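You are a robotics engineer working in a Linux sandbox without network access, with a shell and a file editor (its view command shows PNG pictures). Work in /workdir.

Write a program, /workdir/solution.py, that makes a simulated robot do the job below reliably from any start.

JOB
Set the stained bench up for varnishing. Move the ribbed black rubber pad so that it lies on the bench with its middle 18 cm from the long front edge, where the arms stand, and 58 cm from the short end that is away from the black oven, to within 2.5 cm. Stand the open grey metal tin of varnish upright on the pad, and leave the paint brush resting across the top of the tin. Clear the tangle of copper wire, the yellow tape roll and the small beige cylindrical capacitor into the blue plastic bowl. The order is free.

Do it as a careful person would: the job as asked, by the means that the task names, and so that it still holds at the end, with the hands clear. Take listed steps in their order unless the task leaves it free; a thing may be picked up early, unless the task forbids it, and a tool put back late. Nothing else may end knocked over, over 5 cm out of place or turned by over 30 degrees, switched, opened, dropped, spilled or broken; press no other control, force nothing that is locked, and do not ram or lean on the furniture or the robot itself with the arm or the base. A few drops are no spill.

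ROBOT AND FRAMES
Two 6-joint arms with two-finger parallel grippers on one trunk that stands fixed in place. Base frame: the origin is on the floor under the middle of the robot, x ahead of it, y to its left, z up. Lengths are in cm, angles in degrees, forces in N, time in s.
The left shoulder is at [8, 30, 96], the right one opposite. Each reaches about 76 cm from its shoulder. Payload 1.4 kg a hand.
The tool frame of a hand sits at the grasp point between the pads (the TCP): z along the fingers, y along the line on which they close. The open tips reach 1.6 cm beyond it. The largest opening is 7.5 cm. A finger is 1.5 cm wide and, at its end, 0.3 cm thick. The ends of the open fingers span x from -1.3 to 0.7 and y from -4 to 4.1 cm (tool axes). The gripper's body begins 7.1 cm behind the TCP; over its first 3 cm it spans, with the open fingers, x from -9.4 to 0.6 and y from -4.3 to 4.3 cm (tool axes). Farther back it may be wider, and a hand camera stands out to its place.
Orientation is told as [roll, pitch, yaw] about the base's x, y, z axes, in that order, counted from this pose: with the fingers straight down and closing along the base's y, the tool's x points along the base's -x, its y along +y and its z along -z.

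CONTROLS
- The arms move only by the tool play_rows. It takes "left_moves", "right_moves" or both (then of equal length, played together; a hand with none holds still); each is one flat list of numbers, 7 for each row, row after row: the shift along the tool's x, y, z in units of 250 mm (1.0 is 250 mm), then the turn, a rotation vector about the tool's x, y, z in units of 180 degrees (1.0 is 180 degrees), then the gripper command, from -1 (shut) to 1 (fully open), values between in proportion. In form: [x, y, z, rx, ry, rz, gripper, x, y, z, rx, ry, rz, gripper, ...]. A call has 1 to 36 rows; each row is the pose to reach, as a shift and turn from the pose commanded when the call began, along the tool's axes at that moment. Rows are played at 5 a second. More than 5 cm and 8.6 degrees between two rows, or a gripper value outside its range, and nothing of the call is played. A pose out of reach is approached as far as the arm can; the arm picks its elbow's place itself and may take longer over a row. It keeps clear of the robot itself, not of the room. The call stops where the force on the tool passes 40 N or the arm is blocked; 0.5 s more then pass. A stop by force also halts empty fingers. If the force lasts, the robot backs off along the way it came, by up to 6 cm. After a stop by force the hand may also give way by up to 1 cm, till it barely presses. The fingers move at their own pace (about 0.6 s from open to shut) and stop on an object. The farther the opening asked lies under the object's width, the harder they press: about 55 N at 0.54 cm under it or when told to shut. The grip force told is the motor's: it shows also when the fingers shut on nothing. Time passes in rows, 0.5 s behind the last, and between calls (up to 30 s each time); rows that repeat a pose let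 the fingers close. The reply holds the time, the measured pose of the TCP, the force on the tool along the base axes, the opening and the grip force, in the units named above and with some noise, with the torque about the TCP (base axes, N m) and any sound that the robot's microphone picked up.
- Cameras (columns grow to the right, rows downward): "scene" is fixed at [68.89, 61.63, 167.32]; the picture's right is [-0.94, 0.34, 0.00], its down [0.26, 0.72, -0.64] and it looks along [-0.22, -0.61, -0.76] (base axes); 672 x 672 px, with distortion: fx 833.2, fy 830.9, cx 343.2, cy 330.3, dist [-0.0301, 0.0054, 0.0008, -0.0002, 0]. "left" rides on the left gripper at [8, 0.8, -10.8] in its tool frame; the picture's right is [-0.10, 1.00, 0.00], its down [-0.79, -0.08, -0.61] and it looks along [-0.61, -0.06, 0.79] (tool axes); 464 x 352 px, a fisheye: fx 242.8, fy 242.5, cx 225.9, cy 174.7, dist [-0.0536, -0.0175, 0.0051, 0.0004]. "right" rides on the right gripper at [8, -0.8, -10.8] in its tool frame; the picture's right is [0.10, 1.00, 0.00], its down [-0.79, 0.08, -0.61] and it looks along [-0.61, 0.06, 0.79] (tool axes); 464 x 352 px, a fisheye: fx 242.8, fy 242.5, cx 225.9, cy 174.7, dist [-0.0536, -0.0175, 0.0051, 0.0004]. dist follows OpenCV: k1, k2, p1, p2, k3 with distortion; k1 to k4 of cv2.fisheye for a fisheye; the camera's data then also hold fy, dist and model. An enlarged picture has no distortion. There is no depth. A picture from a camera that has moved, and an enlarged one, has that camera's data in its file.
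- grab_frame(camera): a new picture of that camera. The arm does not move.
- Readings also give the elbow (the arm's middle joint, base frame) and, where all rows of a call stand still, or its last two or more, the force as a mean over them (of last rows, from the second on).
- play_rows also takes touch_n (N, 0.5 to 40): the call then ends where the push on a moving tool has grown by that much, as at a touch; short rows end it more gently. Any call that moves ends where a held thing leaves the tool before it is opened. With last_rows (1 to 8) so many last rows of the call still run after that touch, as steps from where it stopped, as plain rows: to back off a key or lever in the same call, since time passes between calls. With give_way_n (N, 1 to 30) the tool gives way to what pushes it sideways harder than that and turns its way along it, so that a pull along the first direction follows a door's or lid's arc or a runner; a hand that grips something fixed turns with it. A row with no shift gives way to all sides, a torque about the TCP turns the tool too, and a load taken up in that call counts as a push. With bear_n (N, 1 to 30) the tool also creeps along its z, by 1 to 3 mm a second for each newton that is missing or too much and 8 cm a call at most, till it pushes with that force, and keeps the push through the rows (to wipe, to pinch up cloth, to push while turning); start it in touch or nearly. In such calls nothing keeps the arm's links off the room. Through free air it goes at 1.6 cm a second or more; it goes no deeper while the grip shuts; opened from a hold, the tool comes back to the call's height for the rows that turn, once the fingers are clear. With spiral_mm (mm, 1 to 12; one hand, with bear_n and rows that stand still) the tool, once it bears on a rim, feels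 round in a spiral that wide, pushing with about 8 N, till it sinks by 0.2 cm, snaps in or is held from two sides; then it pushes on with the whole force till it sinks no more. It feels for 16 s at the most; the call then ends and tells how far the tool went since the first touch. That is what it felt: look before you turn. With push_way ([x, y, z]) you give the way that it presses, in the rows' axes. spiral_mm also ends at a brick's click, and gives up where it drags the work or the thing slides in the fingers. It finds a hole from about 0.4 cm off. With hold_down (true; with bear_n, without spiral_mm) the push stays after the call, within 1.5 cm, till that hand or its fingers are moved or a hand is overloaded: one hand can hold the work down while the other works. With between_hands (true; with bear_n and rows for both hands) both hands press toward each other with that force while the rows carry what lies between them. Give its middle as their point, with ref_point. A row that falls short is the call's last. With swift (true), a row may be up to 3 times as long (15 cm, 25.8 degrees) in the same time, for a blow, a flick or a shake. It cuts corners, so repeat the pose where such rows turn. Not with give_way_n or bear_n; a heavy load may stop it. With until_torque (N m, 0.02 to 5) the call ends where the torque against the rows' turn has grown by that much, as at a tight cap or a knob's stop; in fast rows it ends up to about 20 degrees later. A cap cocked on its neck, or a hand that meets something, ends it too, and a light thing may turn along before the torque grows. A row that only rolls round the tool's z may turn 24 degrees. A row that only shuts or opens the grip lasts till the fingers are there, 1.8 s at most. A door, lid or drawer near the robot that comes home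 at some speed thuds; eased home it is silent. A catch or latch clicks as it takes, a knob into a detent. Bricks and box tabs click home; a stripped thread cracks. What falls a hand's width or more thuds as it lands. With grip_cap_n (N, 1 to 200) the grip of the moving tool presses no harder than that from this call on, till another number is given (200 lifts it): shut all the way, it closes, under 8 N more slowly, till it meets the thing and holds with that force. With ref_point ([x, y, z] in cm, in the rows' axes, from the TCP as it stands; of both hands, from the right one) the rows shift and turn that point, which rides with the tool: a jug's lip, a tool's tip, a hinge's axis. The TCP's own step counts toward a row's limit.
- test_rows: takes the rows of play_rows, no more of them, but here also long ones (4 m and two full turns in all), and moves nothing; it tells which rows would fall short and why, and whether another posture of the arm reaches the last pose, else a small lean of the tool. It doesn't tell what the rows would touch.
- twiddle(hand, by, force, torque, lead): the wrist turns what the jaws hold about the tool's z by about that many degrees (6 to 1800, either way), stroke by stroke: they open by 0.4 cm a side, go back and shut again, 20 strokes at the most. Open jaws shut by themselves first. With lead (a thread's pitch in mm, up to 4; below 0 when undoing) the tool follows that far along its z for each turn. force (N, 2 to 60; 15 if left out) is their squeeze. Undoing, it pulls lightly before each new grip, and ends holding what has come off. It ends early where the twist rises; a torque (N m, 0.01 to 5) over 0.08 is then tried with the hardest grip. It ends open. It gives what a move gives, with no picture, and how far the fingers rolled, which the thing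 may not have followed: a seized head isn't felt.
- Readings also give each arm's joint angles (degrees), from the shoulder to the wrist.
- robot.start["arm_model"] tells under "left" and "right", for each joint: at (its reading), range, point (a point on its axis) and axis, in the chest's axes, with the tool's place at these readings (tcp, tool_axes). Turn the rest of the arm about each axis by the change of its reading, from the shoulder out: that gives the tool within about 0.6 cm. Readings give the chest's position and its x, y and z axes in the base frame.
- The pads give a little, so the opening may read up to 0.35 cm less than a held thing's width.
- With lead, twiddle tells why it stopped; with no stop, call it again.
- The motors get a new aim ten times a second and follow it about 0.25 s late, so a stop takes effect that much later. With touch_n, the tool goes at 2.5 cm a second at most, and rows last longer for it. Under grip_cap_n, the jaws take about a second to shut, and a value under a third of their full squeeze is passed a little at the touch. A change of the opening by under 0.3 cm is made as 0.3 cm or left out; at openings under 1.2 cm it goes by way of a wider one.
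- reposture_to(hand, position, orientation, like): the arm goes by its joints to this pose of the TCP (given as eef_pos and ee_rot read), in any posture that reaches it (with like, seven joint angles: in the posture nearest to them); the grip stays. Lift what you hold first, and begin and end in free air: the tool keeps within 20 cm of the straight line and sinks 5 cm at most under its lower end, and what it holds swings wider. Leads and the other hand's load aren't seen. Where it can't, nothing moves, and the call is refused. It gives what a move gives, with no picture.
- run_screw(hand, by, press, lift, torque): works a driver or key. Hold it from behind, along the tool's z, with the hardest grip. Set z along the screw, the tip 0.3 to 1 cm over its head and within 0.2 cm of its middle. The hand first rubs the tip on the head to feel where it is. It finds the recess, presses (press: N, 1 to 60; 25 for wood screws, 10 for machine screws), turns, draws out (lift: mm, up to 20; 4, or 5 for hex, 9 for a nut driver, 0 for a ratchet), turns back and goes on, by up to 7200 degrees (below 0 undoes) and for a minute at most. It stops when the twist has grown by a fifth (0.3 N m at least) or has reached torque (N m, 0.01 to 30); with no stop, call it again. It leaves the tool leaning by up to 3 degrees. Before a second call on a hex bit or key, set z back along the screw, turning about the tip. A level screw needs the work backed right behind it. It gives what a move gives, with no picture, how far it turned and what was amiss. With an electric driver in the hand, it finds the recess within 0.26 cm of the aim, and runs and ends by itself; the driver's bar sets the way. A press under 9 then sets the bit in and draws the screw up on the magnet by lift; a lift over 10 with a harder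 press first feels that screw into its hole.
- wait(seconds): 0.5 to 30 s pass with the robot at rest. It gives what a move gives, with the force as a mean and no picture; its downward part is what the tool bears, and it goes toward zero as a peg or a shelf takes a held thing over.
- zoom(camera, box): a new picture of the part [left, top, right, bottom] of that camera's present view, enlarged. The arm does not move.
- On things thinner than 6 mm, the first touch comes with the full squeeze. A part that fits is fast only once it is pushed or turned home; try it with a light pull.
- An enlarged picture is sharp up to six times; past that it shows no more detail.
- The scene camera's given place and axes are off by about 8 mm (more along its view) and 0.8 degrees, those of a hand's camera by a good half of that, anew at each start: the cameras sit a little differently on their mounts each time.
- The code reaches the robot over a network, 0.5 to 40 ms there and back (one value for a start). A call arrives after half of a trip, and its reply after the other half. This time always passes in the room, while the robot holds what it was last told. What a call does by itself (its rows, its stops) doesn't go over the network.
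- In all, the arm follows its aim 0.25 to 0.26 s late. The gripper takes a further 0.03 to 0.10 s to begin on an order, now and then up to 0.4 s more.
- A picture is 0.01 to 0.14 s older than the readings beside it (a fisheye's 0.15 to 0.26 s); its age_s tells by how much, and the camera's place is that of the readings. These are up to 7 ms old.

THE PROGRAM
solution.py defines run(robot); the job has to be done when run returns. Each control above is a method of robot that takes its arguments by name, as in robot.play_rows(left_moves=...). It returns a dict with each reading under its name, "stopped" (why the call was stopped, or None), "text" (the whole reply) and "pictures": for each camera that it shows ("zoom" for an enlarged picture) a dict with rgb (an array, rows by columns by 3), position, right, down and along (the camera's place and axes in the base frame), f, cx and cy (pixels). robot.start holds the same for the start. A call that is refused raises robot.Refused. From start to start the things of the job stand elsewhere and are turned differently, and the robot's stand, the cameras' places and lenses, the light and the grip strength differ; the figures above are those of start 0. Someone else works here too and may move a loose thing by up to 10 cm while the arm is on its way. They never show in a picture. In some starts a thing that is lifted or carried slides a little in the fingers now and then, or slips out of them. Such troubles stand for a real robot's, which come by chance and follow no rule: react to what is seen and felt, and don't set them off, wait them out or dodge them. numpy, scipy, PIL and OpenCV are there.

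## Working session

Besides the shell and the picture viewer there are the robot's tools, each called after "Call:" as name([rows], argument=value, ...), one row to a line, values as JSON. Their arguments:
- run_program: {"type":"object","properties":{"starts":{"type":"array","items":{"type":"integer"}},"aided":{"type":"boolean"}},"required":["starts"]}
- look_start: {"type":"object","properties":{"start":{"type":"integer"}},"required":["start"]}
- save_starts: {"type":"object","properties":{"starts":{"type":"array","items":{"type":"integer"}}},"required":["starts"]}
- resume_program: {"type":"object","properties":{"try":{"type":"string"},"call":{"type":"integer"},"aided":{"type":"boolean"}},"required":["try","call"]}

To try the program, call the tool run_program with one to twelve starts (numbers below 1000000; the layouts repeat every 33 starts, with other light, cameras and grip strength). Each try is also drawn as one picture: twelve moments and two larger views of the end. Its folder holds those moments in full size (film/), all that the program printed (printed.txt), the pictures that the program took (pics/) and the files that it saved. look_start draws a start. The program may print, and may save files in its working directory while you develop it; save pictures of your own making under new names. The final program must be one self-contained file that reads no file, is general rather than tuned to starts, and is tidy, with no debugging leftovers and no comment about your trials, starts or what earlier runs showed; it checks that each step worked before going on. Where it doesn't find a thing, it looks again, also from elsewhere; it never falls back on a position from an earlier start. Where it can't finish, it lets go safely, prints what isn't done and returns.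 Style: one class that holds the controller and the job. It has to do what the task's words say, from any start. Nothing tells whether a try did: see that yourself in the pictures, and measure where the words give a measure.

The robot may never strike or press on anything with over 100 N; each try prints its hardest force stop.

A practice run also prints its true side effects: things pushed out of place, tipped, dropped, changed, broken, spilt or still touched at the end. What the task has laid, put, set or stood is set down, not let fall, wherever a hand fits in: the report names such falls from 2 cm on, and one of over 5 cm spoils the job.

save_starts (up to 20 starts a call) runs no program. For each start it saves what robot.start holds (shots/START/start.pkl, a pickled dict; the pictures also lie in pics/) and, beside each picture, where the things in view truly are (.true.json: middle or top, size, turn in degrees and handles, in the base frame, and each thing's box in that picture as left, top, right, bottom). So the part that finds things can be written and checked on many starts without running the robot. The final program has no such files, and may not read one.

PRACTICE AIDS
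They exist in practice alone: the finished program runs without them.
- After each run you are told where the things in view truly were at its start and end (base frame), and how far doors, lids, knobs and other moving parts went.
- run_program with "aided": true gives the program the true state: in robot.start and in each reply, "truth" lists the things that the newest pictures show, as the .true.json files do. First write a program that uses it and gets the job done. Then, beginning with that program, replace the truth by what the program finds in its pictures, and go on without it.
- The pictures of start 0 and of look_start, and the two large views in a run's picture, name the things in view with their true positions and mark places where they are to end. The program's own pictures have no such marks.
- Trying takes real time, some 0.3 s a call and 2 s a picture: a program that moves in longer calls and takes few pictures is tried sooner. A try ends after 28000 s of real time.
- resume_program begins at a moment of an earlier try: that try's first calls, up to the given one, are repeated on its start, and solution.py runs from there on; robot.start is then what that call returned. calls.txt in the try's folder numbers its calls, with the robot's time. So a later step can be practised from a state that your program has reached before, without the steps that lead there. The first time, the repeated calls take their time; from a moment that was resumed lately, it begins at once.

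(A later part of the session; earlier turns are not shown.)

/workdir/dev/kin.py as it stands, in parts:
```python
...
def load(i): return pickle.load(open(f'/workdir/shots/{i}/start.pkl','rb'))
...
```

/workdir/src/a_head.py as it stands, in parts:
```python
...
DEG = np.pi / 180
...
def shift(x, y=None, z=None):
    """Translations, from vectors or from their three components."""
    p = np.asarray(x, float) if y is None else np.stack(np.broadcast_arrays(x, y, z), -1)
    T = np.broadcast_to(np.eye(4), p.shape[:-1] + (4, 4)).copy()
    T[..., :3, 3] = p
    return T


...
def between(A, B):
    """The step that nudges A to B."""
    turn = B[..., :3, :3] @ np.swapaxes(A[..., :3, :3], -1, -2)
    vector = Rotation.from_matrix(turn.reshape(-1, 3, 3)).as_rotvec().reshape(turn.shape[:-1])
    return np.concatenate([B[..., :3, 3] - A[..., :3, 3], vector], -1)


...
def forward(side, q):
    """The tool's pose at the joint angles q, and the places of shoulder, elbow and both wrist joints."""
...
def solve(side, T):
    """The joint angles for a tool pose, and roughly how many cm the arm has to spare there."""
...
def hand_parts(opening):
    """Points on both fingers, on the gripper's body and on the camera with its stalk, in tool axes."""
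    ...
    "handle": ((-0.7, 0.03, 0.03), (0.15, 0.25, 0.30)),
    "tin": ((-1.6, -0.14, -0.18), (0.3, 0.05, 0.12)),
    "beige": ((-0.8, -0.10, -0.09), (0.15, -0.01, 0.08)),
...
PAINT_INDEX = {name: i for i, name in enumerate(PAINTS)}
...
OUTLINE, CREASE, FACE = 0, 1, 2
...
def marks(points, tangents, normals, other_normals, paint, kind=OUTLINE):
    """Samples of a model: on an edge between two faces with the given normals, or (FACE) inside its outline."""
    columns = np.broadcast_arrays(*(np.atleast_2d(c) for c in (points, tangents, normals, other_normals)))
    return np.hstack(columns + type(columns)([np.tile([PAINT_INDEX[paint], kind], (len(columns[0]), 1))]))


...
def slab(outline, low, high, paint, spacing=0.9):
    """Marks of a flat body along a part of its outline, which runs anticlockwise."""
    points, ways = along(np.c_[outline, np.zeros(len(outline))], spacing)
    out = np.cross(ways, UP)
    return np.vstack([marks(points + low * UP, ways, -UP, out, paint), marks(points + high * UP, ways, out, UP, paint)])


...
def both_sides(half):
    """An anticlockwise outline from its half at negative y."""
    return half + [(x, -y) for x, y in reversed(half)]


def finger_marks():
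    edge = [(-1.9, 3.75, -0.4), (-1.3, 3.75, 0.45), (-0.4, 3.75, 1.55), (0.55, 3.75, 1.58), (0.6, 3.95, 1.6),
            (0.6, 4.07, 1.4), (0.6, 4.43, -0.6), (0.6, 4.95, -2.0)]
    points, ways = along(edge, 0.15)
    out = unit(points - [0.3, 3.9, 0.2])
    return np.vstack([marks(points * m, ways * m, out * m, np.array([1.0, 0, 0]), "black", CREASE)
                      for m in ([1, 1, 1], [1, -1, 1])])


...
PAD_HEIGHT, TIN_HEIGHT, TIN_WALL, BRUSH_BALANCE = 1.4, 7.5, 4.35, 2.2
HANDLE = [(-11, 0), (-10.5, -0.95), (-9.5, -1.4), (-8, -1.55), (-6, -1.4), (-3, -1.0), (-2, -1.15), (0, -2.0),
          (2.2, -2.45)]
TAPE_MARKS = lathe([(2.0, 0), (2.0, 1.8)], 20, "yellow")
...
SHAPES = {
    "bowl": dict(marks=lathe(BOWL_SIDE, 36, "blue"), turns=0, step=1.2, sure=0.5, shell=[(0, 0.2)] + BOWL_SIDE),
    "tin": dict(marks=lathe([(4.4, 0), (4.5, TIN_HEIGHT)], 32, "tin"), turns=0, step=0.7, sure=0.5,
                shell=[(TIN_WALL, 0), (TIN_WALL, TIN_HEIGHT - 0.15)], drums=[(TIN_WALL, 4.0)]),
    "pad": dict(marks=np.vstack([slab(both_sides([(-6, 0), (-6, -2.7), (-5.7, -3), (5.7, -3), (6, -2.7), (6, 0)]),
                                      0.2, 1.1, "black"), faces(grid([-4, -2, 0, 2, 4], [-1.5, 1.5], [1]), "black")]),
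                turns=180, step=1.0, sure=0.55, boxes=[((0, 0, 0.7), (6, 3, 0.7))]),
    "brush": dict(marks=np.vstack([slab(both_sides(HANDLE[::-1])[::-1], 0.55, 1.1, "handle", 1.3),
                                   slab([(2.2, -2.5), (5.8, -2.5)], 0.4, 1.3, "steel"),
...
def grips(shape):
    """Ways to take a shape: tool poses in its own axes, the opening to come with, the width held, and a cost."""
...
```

View /workdir/start0/pics/000_scene.png

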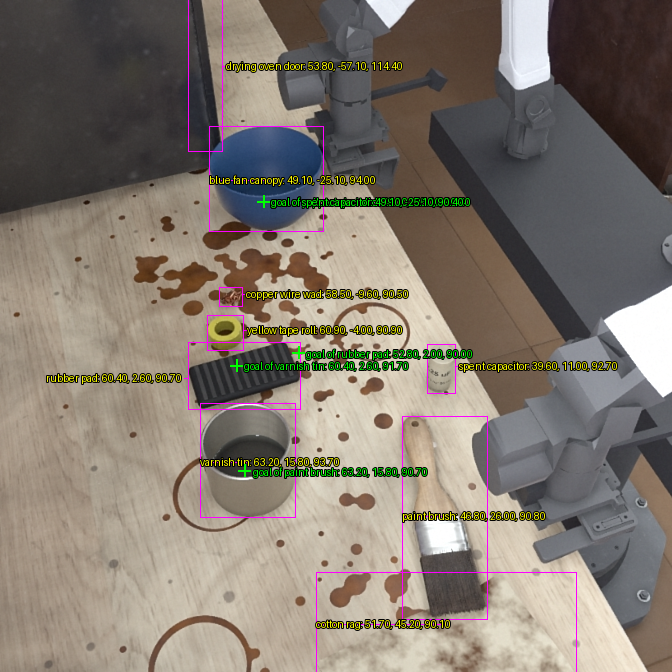

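```bash
cd /workdir; ls runs/004_start1 runs/004_start1/pics | head -70; python3 - <<'E'
import pickle
L=pickle.load(open('runs/004_start1/log.pkl','rb'))
print(len(L))
for n,k,r in L[:3]: print(n,{a:(b if a!='text' else b) for a,b in r.items() if a not in('truth','pictures')})
r=[r for n,k,r in L if n=='grab_frame'][0]
print({k:v for k,v in r['pictures']['scene'].items() if k!='rgb'})
print(r['truth'])
E
```

```text
runs/004_start1:
calls.txt
film
film.png
log.pkl
pics
printed.txt
reg.pkl
solution.py

runs/004_start1/pics:
000_left.json
000_left.png
000_right.json
000_right.png
000_scene.json
000_scene.png
004_scene.json
004_scene.png
005_zoom.json
005_zoom.png
006_zoom.json
006_zoom.png
007_zoom.json
007_zoom.png
008_zoom.json
008_zoom.png
009_zoom.json
009_zoom.png
010_zoom.json
010_zoom.png
011_zoom.json
011_zoom.png
012_zoom.json
012_zoom.png
013_zoom.json
013_zoom.png
017_left.json
017_left.png
019_left.json
019_left.png
021_left.json
021_left.png
024_left.json
024_left.png
026_left.json
026_left.png
029_left.json
029_left.png
032_left.json
032_left.png
034_left.json
034_left.png
038_left.json
038_left.png
042_left.json
042_left.png
046_left.json
046_left.png
049_left.json
049_left.png
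051_left.json
051_left.png
054_left.json
054_left.png
058_left.json
058_left.png
062_left.json
062_left.png
064_left.json
140
play_rows {'stopped': None, 'text': "t: 2.8\nleft_eef_pos: [15.5, 55.6, 111.13]\nleft_ee_rot: [0.3, -34.8, 69.6]\nleft_ft_force: [1.7, 1.8, 3.0]\nleft_ft_torque: [-0.02, 0.01, -0.01]\nleft_gripper_width: 7.5\nleft_grasp_force: 0.2\nleft_joint angles: [-69.3, -15.4, 0.0, 90.9, 69.7, 90.5, 0.2]\nleft_elbow: [4.21, 25.32, 121.5]\nright_eef_pos: [23.52, -46.09, 103.42]\nright_ee_rot: [0.1, 0.5, -0.5]\nright_ft_force: [0.0, 0.8, -0.1]\nright_ft_torque: [0.01, -0.03, 0.0]\nright_gripper_width: 7.5\nright_grasp_force: 0.0\nright_joint angles: [-36.2, 1.5, 0.0, 90.9, 88.2, 90.2, -35.7]\nright_elbow: [8.21, -31.6, 122.39]\nleft joints allow a turn about the tool's z of: [120.0, -120.0]\nchest position: [-0.01, 0.01, 96.01]\nchest axes: [[1.0, 0.0, 0.0], [0.0, 1.0, 0.0], [0.0, 0.0, 1.0]]", 't': 2.8, 'left_eef_pos': [15.5, 55.6, 111.13], 'left_ee_rot': [0.3, -34.8, 69.6], 'left_ft_force': [1.7, 1.8, 3.0], 'left_ft_torque': [-0.02, 0.01, -0.01], 'left_gripper_width': 7.5, 'left_grasp_force': 0.2, 'left_joint angles': [-69.3, -15.4, 0.0, 90.9, 69.7, 90.5, 0.2], 'left_elbow': [4.21, 25.32, 121.5], 'right_eef_pos': [23.52, -46.09, 103.42], 'right_ee_rot': [0.1, 0.5, -0.5], 'right_ft_force': [0.0, 0.8, -0.1], 'right_ft_torque': [0.01, -0.03, 0.0], 'right_gripper_width': 7.5, 'right_grasp_force': 0.0, 'right_joint angles': [-36.2, 1.5, 0.0, 90.9, 88.2, 90.2, -35.7], 'right_elbow': [8.21, -31.6, 122.39], "left joints allow a turn about the tool's z of": [120.0, -120.0], 'chest position': [-0.01, 0.01, 96.01], 'chest axes': [[1.0, 0.0, 0.0], [0.0, 1.0, 0.0], [0.0, 0.0, 1.0]]}
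play_rows {'stopped': None, 'text': "t: 5.5\nleft_eef_pos: [15.5, 55.6, 111.12]\nleft_ee_rot: [0.3, -34.8, 69.6]\nleft_ft_force: [1.2, 0.1, 2.8]\nleft_ft_torque: [-0.03, 0.02, 0.03]\nleft_gripper_width: 7.5\nleft_grasp_force: 0.0\nleft_joint angles: [-69.4, -15.4, 0.0, 90.9, 69.7, 90.5, 0.2]\nleft_elbow: [4.21, 25.32, 121.5]\nright_eef_pos: [15.26, -55.51, 110.87]\nright_ee_rot: [-0.5, -33.7, -69.3]\nright_ft_force: [0.6, 0.4, -1.0]\nright_ft_torque: [0.0, 0.09, 0.01]\nright_gripper_width: 7.5\nright_grasp_force: 0.0\nright_joint angles: [-69.9, -15.0, 0.0, 90.8, 70.5, 90.2, -0.5]\nright_elbow: [4.29, -25.51, 121.5]\nright joints allow a turn about the tool's z of: [120.0, -120.0]\nchest position: [-0.01, 0.01, 96.01]\nchest axes: [[1.0, 0.0, 0.0], [0.0, 1.0, 0.0], [0.0, 0.0, 1.0]]", 't': 5.5, 'left_eef_pos': [15.5, 55.6, 111.12], 'left_ee_rot': [0.3, -34.8, 69.6], 'left_ft_force': [1.2, 0.1, 2.8], 'left_ft_torque': [-0.03, 0.02, 0.03], 'left_gripper_width': 7.5, 'left_grasp_force': 0.0, 'left_joint angles': [-69.4, -15.4, 0.0, 90.9, 69.7, 90.5, 0.2], 'left_elbow': [4.21, 25.32, 121.5], 'right_eef_pos': [15.26, -55.51, 110.87], 'right_ee_rot': [-0.5, -33.7, -69.3], 'right_ft_force': [0.6, 0.4, -1.0], 'right_ft_torque': [0.0, 0.09, 0.01], 'right_gripper_width': 7.5, 'right_grasp_force': 0.0, 'right_joint angles': [-69.9, -15.0, 0.0, 90.8, 70.5, 90.2, -0.5], 'right_elbow': [4.29, -25.51, 121.5], "right joints allow a turn about the tool's z of": [120.0, -120.0], 'chest position': [-0.01, 0.01, 96.01], 'chest axes': [[1.0, 0.0, 0.0], [0.0, 1.0, 0.0], [0.0, 0.0, 1.0]]}
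grab_frame {'stopped': None, 'text': 'taken', 'taken': ''}
{'position': array([ 71.1 , 106.68, 223.81]), 'right': array([-0.9701,  0.2426,  0.    ]), 'down': array([ 0.1813,  0.7251, -0.6644]), 'along': array([-0.1612, -0.6445, -0.7474]), 'f': 874.0, 'cx': 343.2, 'cy': 330.3, 'fy': 871.6, 'dist': array([-0.0301,  0.0054,  0.0008, -0.0002,  0.    ]), 'model': 'radial', 'age_s': 0.041}
[{'name': 'copper wire wad', 'centre': [39.7, -29.7, 90.5], 'size': [3.2, 2.2, 1.1], 'yaw': -122.0, 'tilt': 0, 'foot_top_z': [90.0, 91.1]}, {'name': 'canopy blue', 'top': [62.8, -27.5, 90.4], 'size': [7.6, 7.6], 'yaw': 74.0}, {'name': 'yellow tape roll', 'centre': [40.4, -9.4, 90.9], 'size': [4.0, 4.0, 1.8], 'yaw': -36.0, 'tilt': 0, 'foot_top_z': [90.0, 91.8]}, {'name': 'spent capacitor', 'centre': [43.1, 13.4, 92.7], 'size': [2.8, 2.8, 5.5], 'yaw': 106.0, 'tilt': 0, 'foot_top_z': [90.0, 95.5]}, {'name': 'rubber pad', 'centre': [53.2, -3.4, 90.7], 'size': [12.0, 6.0, 1.4], 'yaw': 180.0, 'tilt': 0, 'foot_top_z': [90.0, 91.4]}, {'name': 'varnishing bench top', 'top': [62.3, -20.0, 90.0], 'size': [148.8, 63.8], 'yaw': -90.0}, {'name': 'varnish tin', 'centre': [65.5, 14.2, 93.7], 'size': [9.0, 9.0, 7.5], 'yaw': 129.0, 'tilt': 0, 'foot_top_z': [90.0, 97.5]}, {'name': 'paint brush', 'centre': [52.6, 23.6, 90.9], 'size': [22.0, 5.1, 1.7], 'yaw': -82.0, 'tilt': 1, 'foot_top_z': [89.9, 91.8], 'handles': [[51.7, 30.0, 90.8]]}, {'name': 'drying oven door', 'centre': [48.8, -62.1, 114.4], 'handles': [[44.3, -61.7, 133.8]], 'moves': 'turns', 'axis': [0.0, -1.0, 0.0], 'pivot': [48.7, -66.0, 92.2], 'now': -0.0, 'shut_open': [0.0, 88.0]}, {'name': 'cotton rag', 'centre': [46.7, 40.2, 90.1], 'corners': [[36.1, 48.8, 90.1], [38.3, 29.2, 90.1], [58.0, 31.3, 90.1], [55.8, 50.9, 90.1]], 'top_z': 90.2, 'own_corners':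 [[58.0, 31.3, 90.1], [55.8, 50.9, 90.1], [36.1, 48.8, 90.1], [38.3, 29.2, 90.1]], 'lies_open': 1.0}]
```

```bash
cd /workdir; python3 - <<'E'
import pickle,numpy as np,cv2
L=pickle.load(open('runs/004_start1/log.pkl','rb'))
P=[(i,list(r['pictures'].items())[0]) for i,(n,k,r) in enumerate(L) if r.get('pictures')]
H=[(i,c,p) for i,(c,p) in P if c in('left','right')]
print(len(H))
ims=[]
for i,c,p in H[::4][:9]:
    im=np.array(p['rgb']).copy();cv2.putText(im,f'{i} {c} z{p["position"][2]:.0f}',(5,15),0,.5,(255,255,0));ims.append(im)
im=np.vstack([np.hstack(ims[j:j+3]) for j in (0,3,6)])
cv2.imwrite('dev/a.png',im[...,::-1])
S=P[0][1][1]['rgb'];cv2.imwrite('dev/b.png',np.array(S)[...,::-1])
E
```

```text
36
```

View /workdir/dev/a.png

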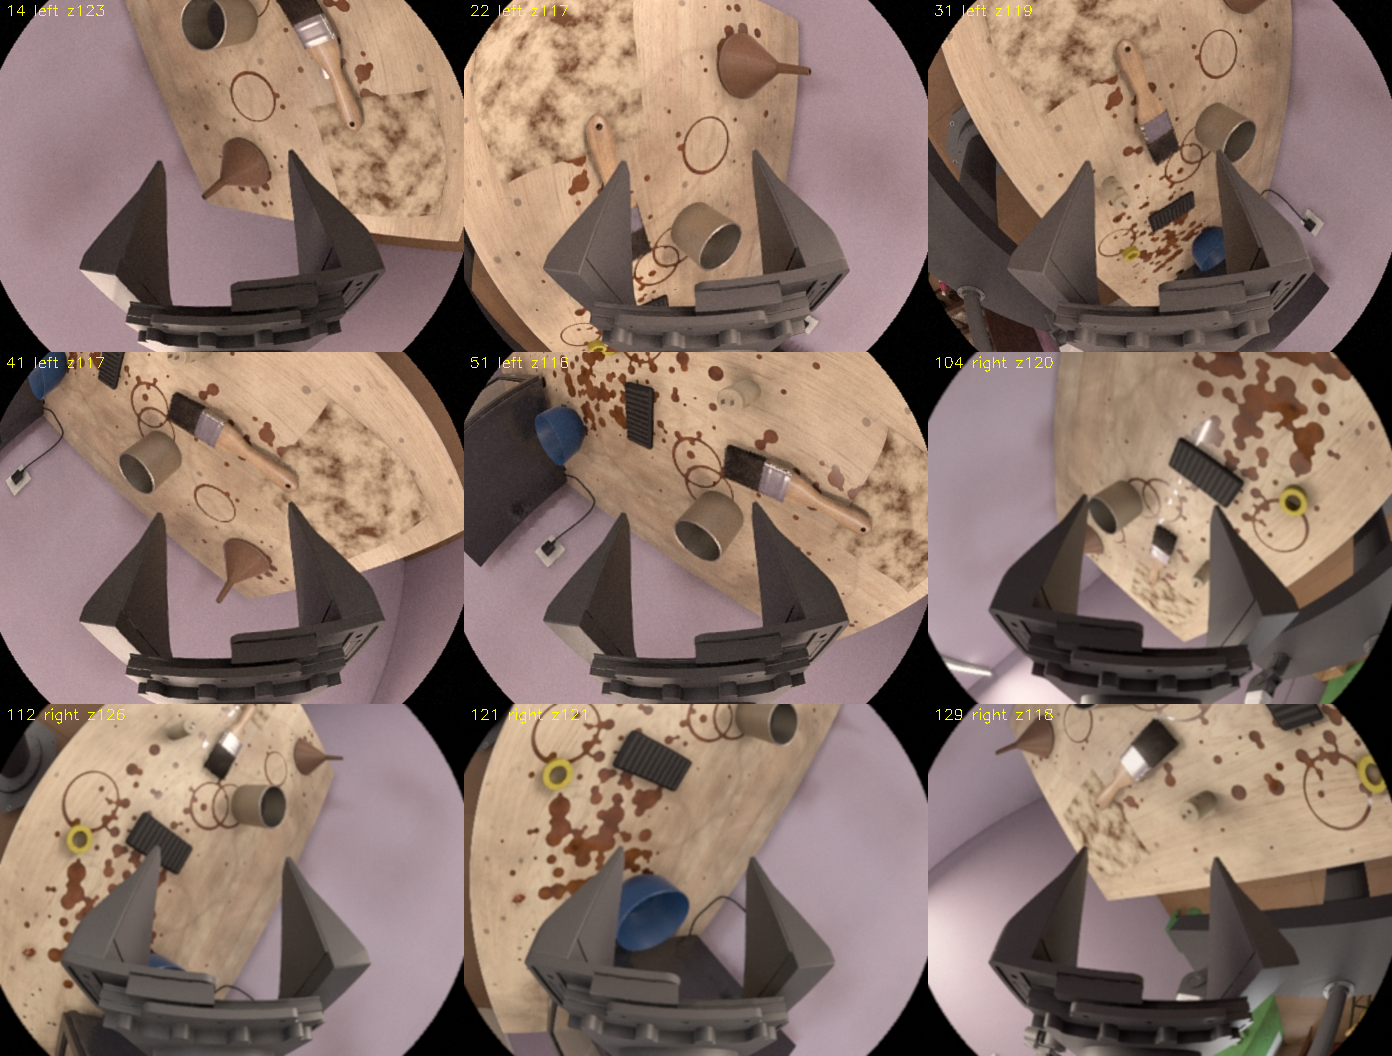

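View /workdir/dev/m0.png

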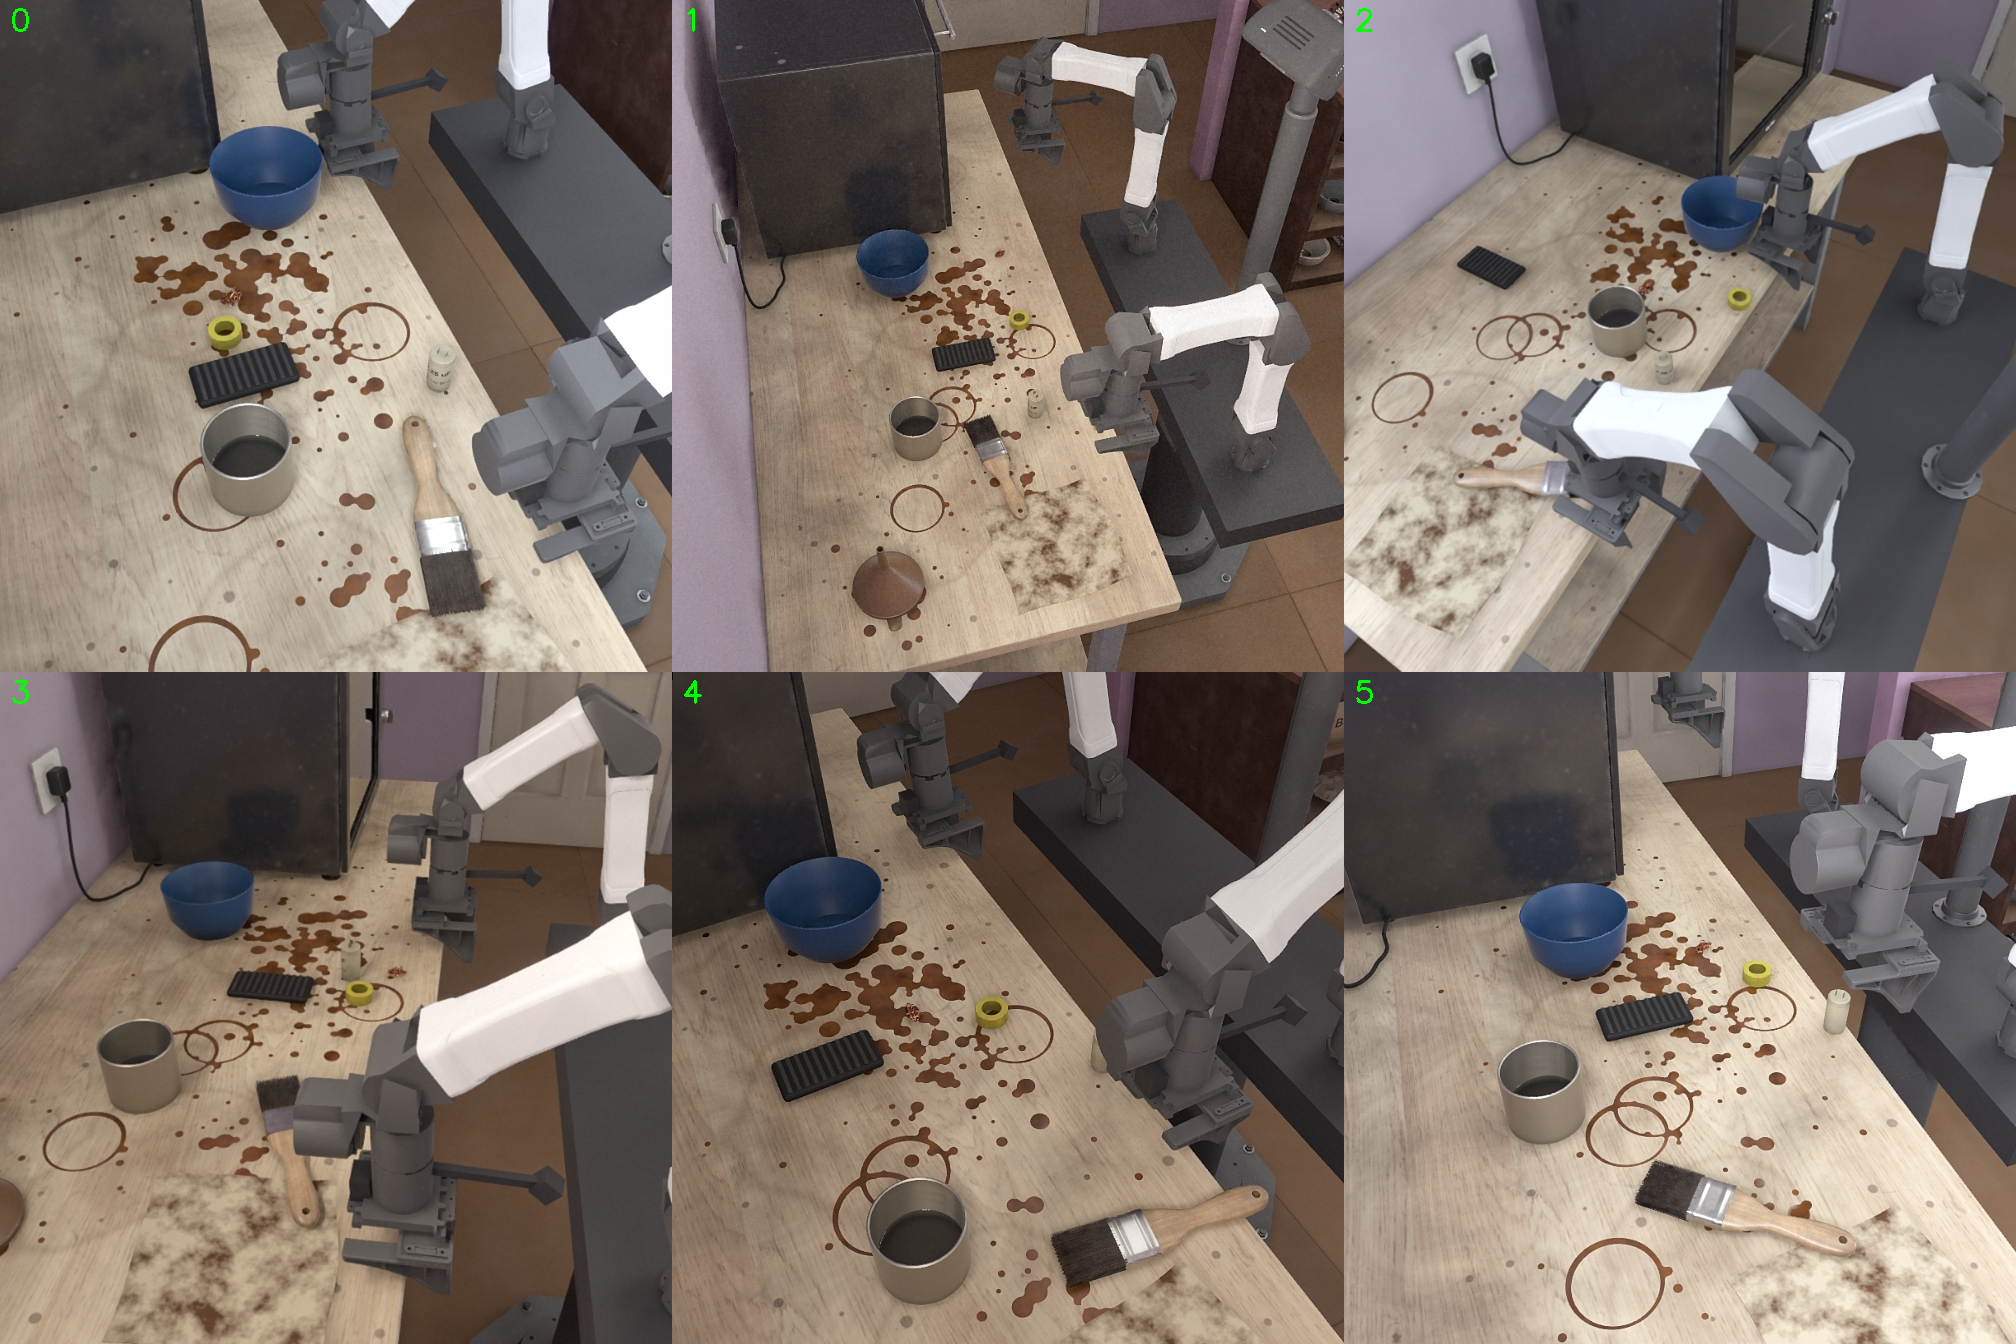

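```bash
cd /workdir; df -h /workdir | tail -1; python3 - <<'E'
import re
s=open('src/a_head.py').read()
s=s.replace('''    columns = np.broadcast_arrays(*(np.atleast_2d(c) for c in (points, tangents, normals, other_normals)))
    return np.hstack(columns + type(columns)([np.tile([PAINT_INDEX[paint], kind], (len(columns[0]), 1))]))
''','''    columns = np.broadcast_arrays(points, tangents, normals, other_normals)
    return np.hstack([*columns, np.tile([PAINT_INDEX[paint], kind], (len(points), 1))])
''')
s=s.replace('''HANDLE = [(-11, 0), (-10.5, -0.95), (-9.5, -1.4), (-8, -1.55), (-6, -1.4), (-3, -1.0), (-2, -1.15), (0, -2.0),
          (2.2, -2.45)]''','''HANDLE = [(2.2, 2.45), (0, 2.0), (-2, 1.15), (-3, 1.0), (-6, 1.4), (-8, 1.55), (-9.5, 1.4), (-10.5, 0.95), (-11, 0.2)]''')
s=s.replace('slab(both_sides(HANDLE[::-1])[::-1], 0.55','slab(both_sides(HANDLE), 0.55')
s=s.replace('''"""An anticlockwise outline from its half at negative y."""''','''"""An outline from its first half, by mirroring that in the x axis."""''')
s=s.replace('''    "tin": ((-1.6''','''    "finger": ((-3.0, -0.25, -0.40), (-0.3, 0.0, 0.0)),
    "tin": ((-1.6''')
s=s.replace('np.array([1.0, 0, 0]), "black", CREASE)','np.array([1.0, 0, 0]), "finger", CREASE)')
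open('src/a_head.py','w').write(s)
E
cat > dev/t8.py <<'E'
import sys;sys.path.insert(0,'/workdir/src');sys.path.insert(0,'/workdir/dev')
from a_head import *
import pickle
from kin import load
for i in (0,1,23,18):
    s=load(i);print(s['chest position'],s['left_eef_pos'],s['right_eef_pos'],s['left_joint angles'])
    T=shift(s['left_eef_pos']);T[:3,:3]=Rotation.from_euler('xyz',s['left_ee_rot'],degrees=True).as_matrix()@np.diag([-1,1,-1])
    q,sp=solve('left',T);print((q/DEG).round(1),sp,between(forward('left',q)[0],T).round(3))
for k,v in SHAPES.items(): print(k,v['marks'].shape)
print([len(p) for p in hand_parts(7.5)])
for k in SHAPES:
    if k not in('bowl','fingers'): print(k,grips(k)[0].shape)
E
python3 dev/t8.py; cat runs/005_start3/calls.txt | head -30; cat runs/005_start3/pics/*zoom.json | tail -30
```

```text
/dev/vda        252G  1.7G   80G   3% /
[-0.01, 0.01, 96.01] [30.74, 29.85, 88.45] [30.7, -30.27, 88.46] [0.1, 7.9, 0.0, 118.3, 53.3, 89.7, -0.2]
[ -0.2   7.9 118.2  53.3   0.3   0.2] 10.408251355994468 [ 0.  0.  0. -0. -0. -0.]
[-0.01, 0.01, 96.01] [30.53, 30.25, 103.31] [23.51, -46.09, 103.42] [-0.3, 4.9, 0.0, 87.5, 87.8, 90.3, -0.2]
[ 0.3  5.  87.3 87.8 -0.3  0.2] 0.04741932781304597 [-0.  0.  0. -0.  0.  0.]
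[-0.01, 0.01, 95.99] [23.7, 46.31, 103.44] [39.84, -30.02, 88.45] [-36.2, 1.4, 0.0, 90.8, 87.5, 90.4, -35.9]
[36.2  1.5 90.7 87.6 -0.4 35.9] 0.13260963277351065 [-0.  0.  0. -0.  0.  0.]
[-0.01, -0.0, 95.99] [30.61, 30.24, 103.3] [23.81, -46.15, 103.45] [-0.3, 4.8, 0.0, 87.4, 87.6, 90.3, -0.2]
[ 0.3  5.  87.3 87.7 -0.3  0.3] 0.10388534709122191 [ 0.  0. -0.  0. -0.  0.]
bowl (324, 14)
tin (320, 14)
pad (88, 14)
brush (109, 14)
tape (100, 14)
tape on edge (100, 14)
capacitor (180, 14)
capacitor lying (180, 14)
wad (32, 14)
fingers (98, 14)
[39, 39, 44, 18]
tin (1728, 4, 4)
pad (364, 4, 4)
brush (1040, 4, 4)
tape (2808, 4, 4)
tape on edge (156, 4, 4)
capacitor (2808, 4, 4)
capacitor lying (260, 4, 4)
wad (1248, 4, 4)
1 2.1 s play_rows
2 5.2 s play_rows
3 7.4 s play_rows
4 10.5 s play_rows
5 10.5 s grab_frame
6 10.5 s zoom
7 10.5 s zoom
8 10.6 s zoom
9 10.6 s zoom
10 10.6 s zoom
11 10.6 s zoom
12 10.7 s zoom
13 10.7 s zoom
14 10.7 s zoom
15 14.0 s play_rows
16 16.5 s play_rows
17 16.5 s grab_frame
18 16.5 s zoom
19 17.3 s play_rows
20 17.3 s grab_frame
21 17.3 s zoom
22 18.0 s play_rows
23 18.0 s grab_frame
24 18.0 s zoom
25 20.3 s play_rows
26 20.4 s grab_frame
27 20.4 s zoom
28 20.4 s grab_frame
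29 20.4 s zoom
30 22.9 s play_rows
{"position": [33.39, 76.61, 152.82], "right": [-0.9863, -0.1648, 0.0], "down": [-0.097, 0.5805, -0.8085], "along": [0.1332, -0.7974, -0.5885], "f": 2216.9, "cx": 1021.5, "cy": 985.7, "age_s": 0.116}{"position": [33.39, 76.61, 152.82], "right": [-0.9863, -0.1648, 0.0], "down": [-0.097, 0.5805, -0.8085], "along": [0.1332, -0.7974, -0.5885], "f": 2234.0, "cx": 357.3, "cy": 987.9, "age_s": 0.069}{"position": [33.39, 76.61, 152.82], "right": [-0.9863, -0.1648, 0.0], "down": [-0.097, 0.5805, -0.8085], "along": [0.1332, -0.7974, -0.5885], "f": 2217.7, "cx": -307.5, "cy": 985.8, "age_s": 0.099}{"position": [33.39, 76.61, 152.82], "right": [-0.9863, -0.1648, 0.0], "down": [-0.097, 0.5805, -0.8085], "along": [0.1332, -0.7974, -0.5885], "f": 2242.2, "cx": 1026.5, "cy": 319.3, "age_s": 0.119}{"position": [33.39, 76.61, 152.82], "right": [-0.9863, -0.1648, 0.0], "down": [-0.097, 0.5805, -0.8085], "along": [0.1332, -0.7974, -0.5885], "f": 2253.8, "cx": 357.4, "cy": 318.9, "age_s": 0.082}{"position": [33.39, 76.61, 152.82], "right": [-0.9863, -0.1648, 0.0], "down": [-0.097, 0.5805, -0.8085], "along": [0.1332, -0.7974, -0.5885], "f": 2242.2, "cx": -311.8, "cy": 319.2, "age_s": 0.102}{"position": [33.39, 76.61, 152.82], "right": [-0.9863, -0.1648, 0.0], "down": [-0.097, 0.5805, -0.8085], "along": [0.1332, -0.7974, -0.5885], "f": 2224.2, "cx": 1023.0, "cy": -348.4, "age_s": 0.066}{"position": [33.39, 76.61, 152.82], "right": [-0.9863, -0.1648, 0.0], "down": [-0.097, 0.5805, -0.8085], "along": [0.1332, -0.7974, -0.5885], "f": 2239.0, "cx": 357.3, "cy": -350.4, "age_s": 0.076}{"position": [33.39, 76.61, 152.82], "right": [-0.9863, -0.1648, 0.0], "down": [-0.097, 0.5805, -0.8085], "along": [0.1332, -0.7974, -0.5885], "f": 2224.2, "cx": -308.7, "cy": -348.4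, "age_s": 0.096}{"position": [33.39, 76.61, 152.82], "right": [-0.9863, -0.1648, 0.0], "down": [-0.097, 0.5805, -0.8085], "along": [0.1332, -0.7974, -0.5885], "f": 1478.5, "cx": 249.3, "cy": 515.0, "age_s": 0.087}{"position": [33.39, 76.61, 152.82], "right": [-0.9863, -0.1648, 0.0], "down": [-0.097, 0.5805, -0.8085], "along": [0.1332, -0.7974, -0.5885], "f": 1478.5, "cx": 249.3, "cy": 515.0, "age_s": 0.083}{"position": [33.39, 76.61, 152.82], "right": [-0.9863, -0.1648, 0.0], "down": [-0.097, 0.5805, -0.8085], "along": [0.1332, -0.7974, -0.5885], "f": 1478.5, "cx": 249.3, "cy": 515.0, "age_s": 0.1}{"position": [33.39, 76.61, 152.82], "right": [-0.9863, -0.1648, 0.0], "down": [-0.097, 0.5805, -0.8085], "along": [0.1332, -0.7974, -0.5885], "f": 1478.5, "cx": 249.3, "cy": 515.0, "age_s": 0.116}{"position": [34.63, 1.92, 105.89], "right": [-0.6439, 0.7629, 0.0582], "down": [0.1951, 0.0902, 0.9766], "along": [0.7398, 0.6402, -0.207], "f": 488.7, "cx": 220.7, "cy": 278.6, "age_s": 0.18}{"position": [33.23, -4.91, 96.66], "right": [-0.6446, 0.7607, 0.076], "down": [0.2144, 0.0845, 0.9731], "along": [0.7339, 0.6435, -0.2175], "f": 488.7, "cx": 220.7, "cy": 278.6, "age_s": 0.162}
```

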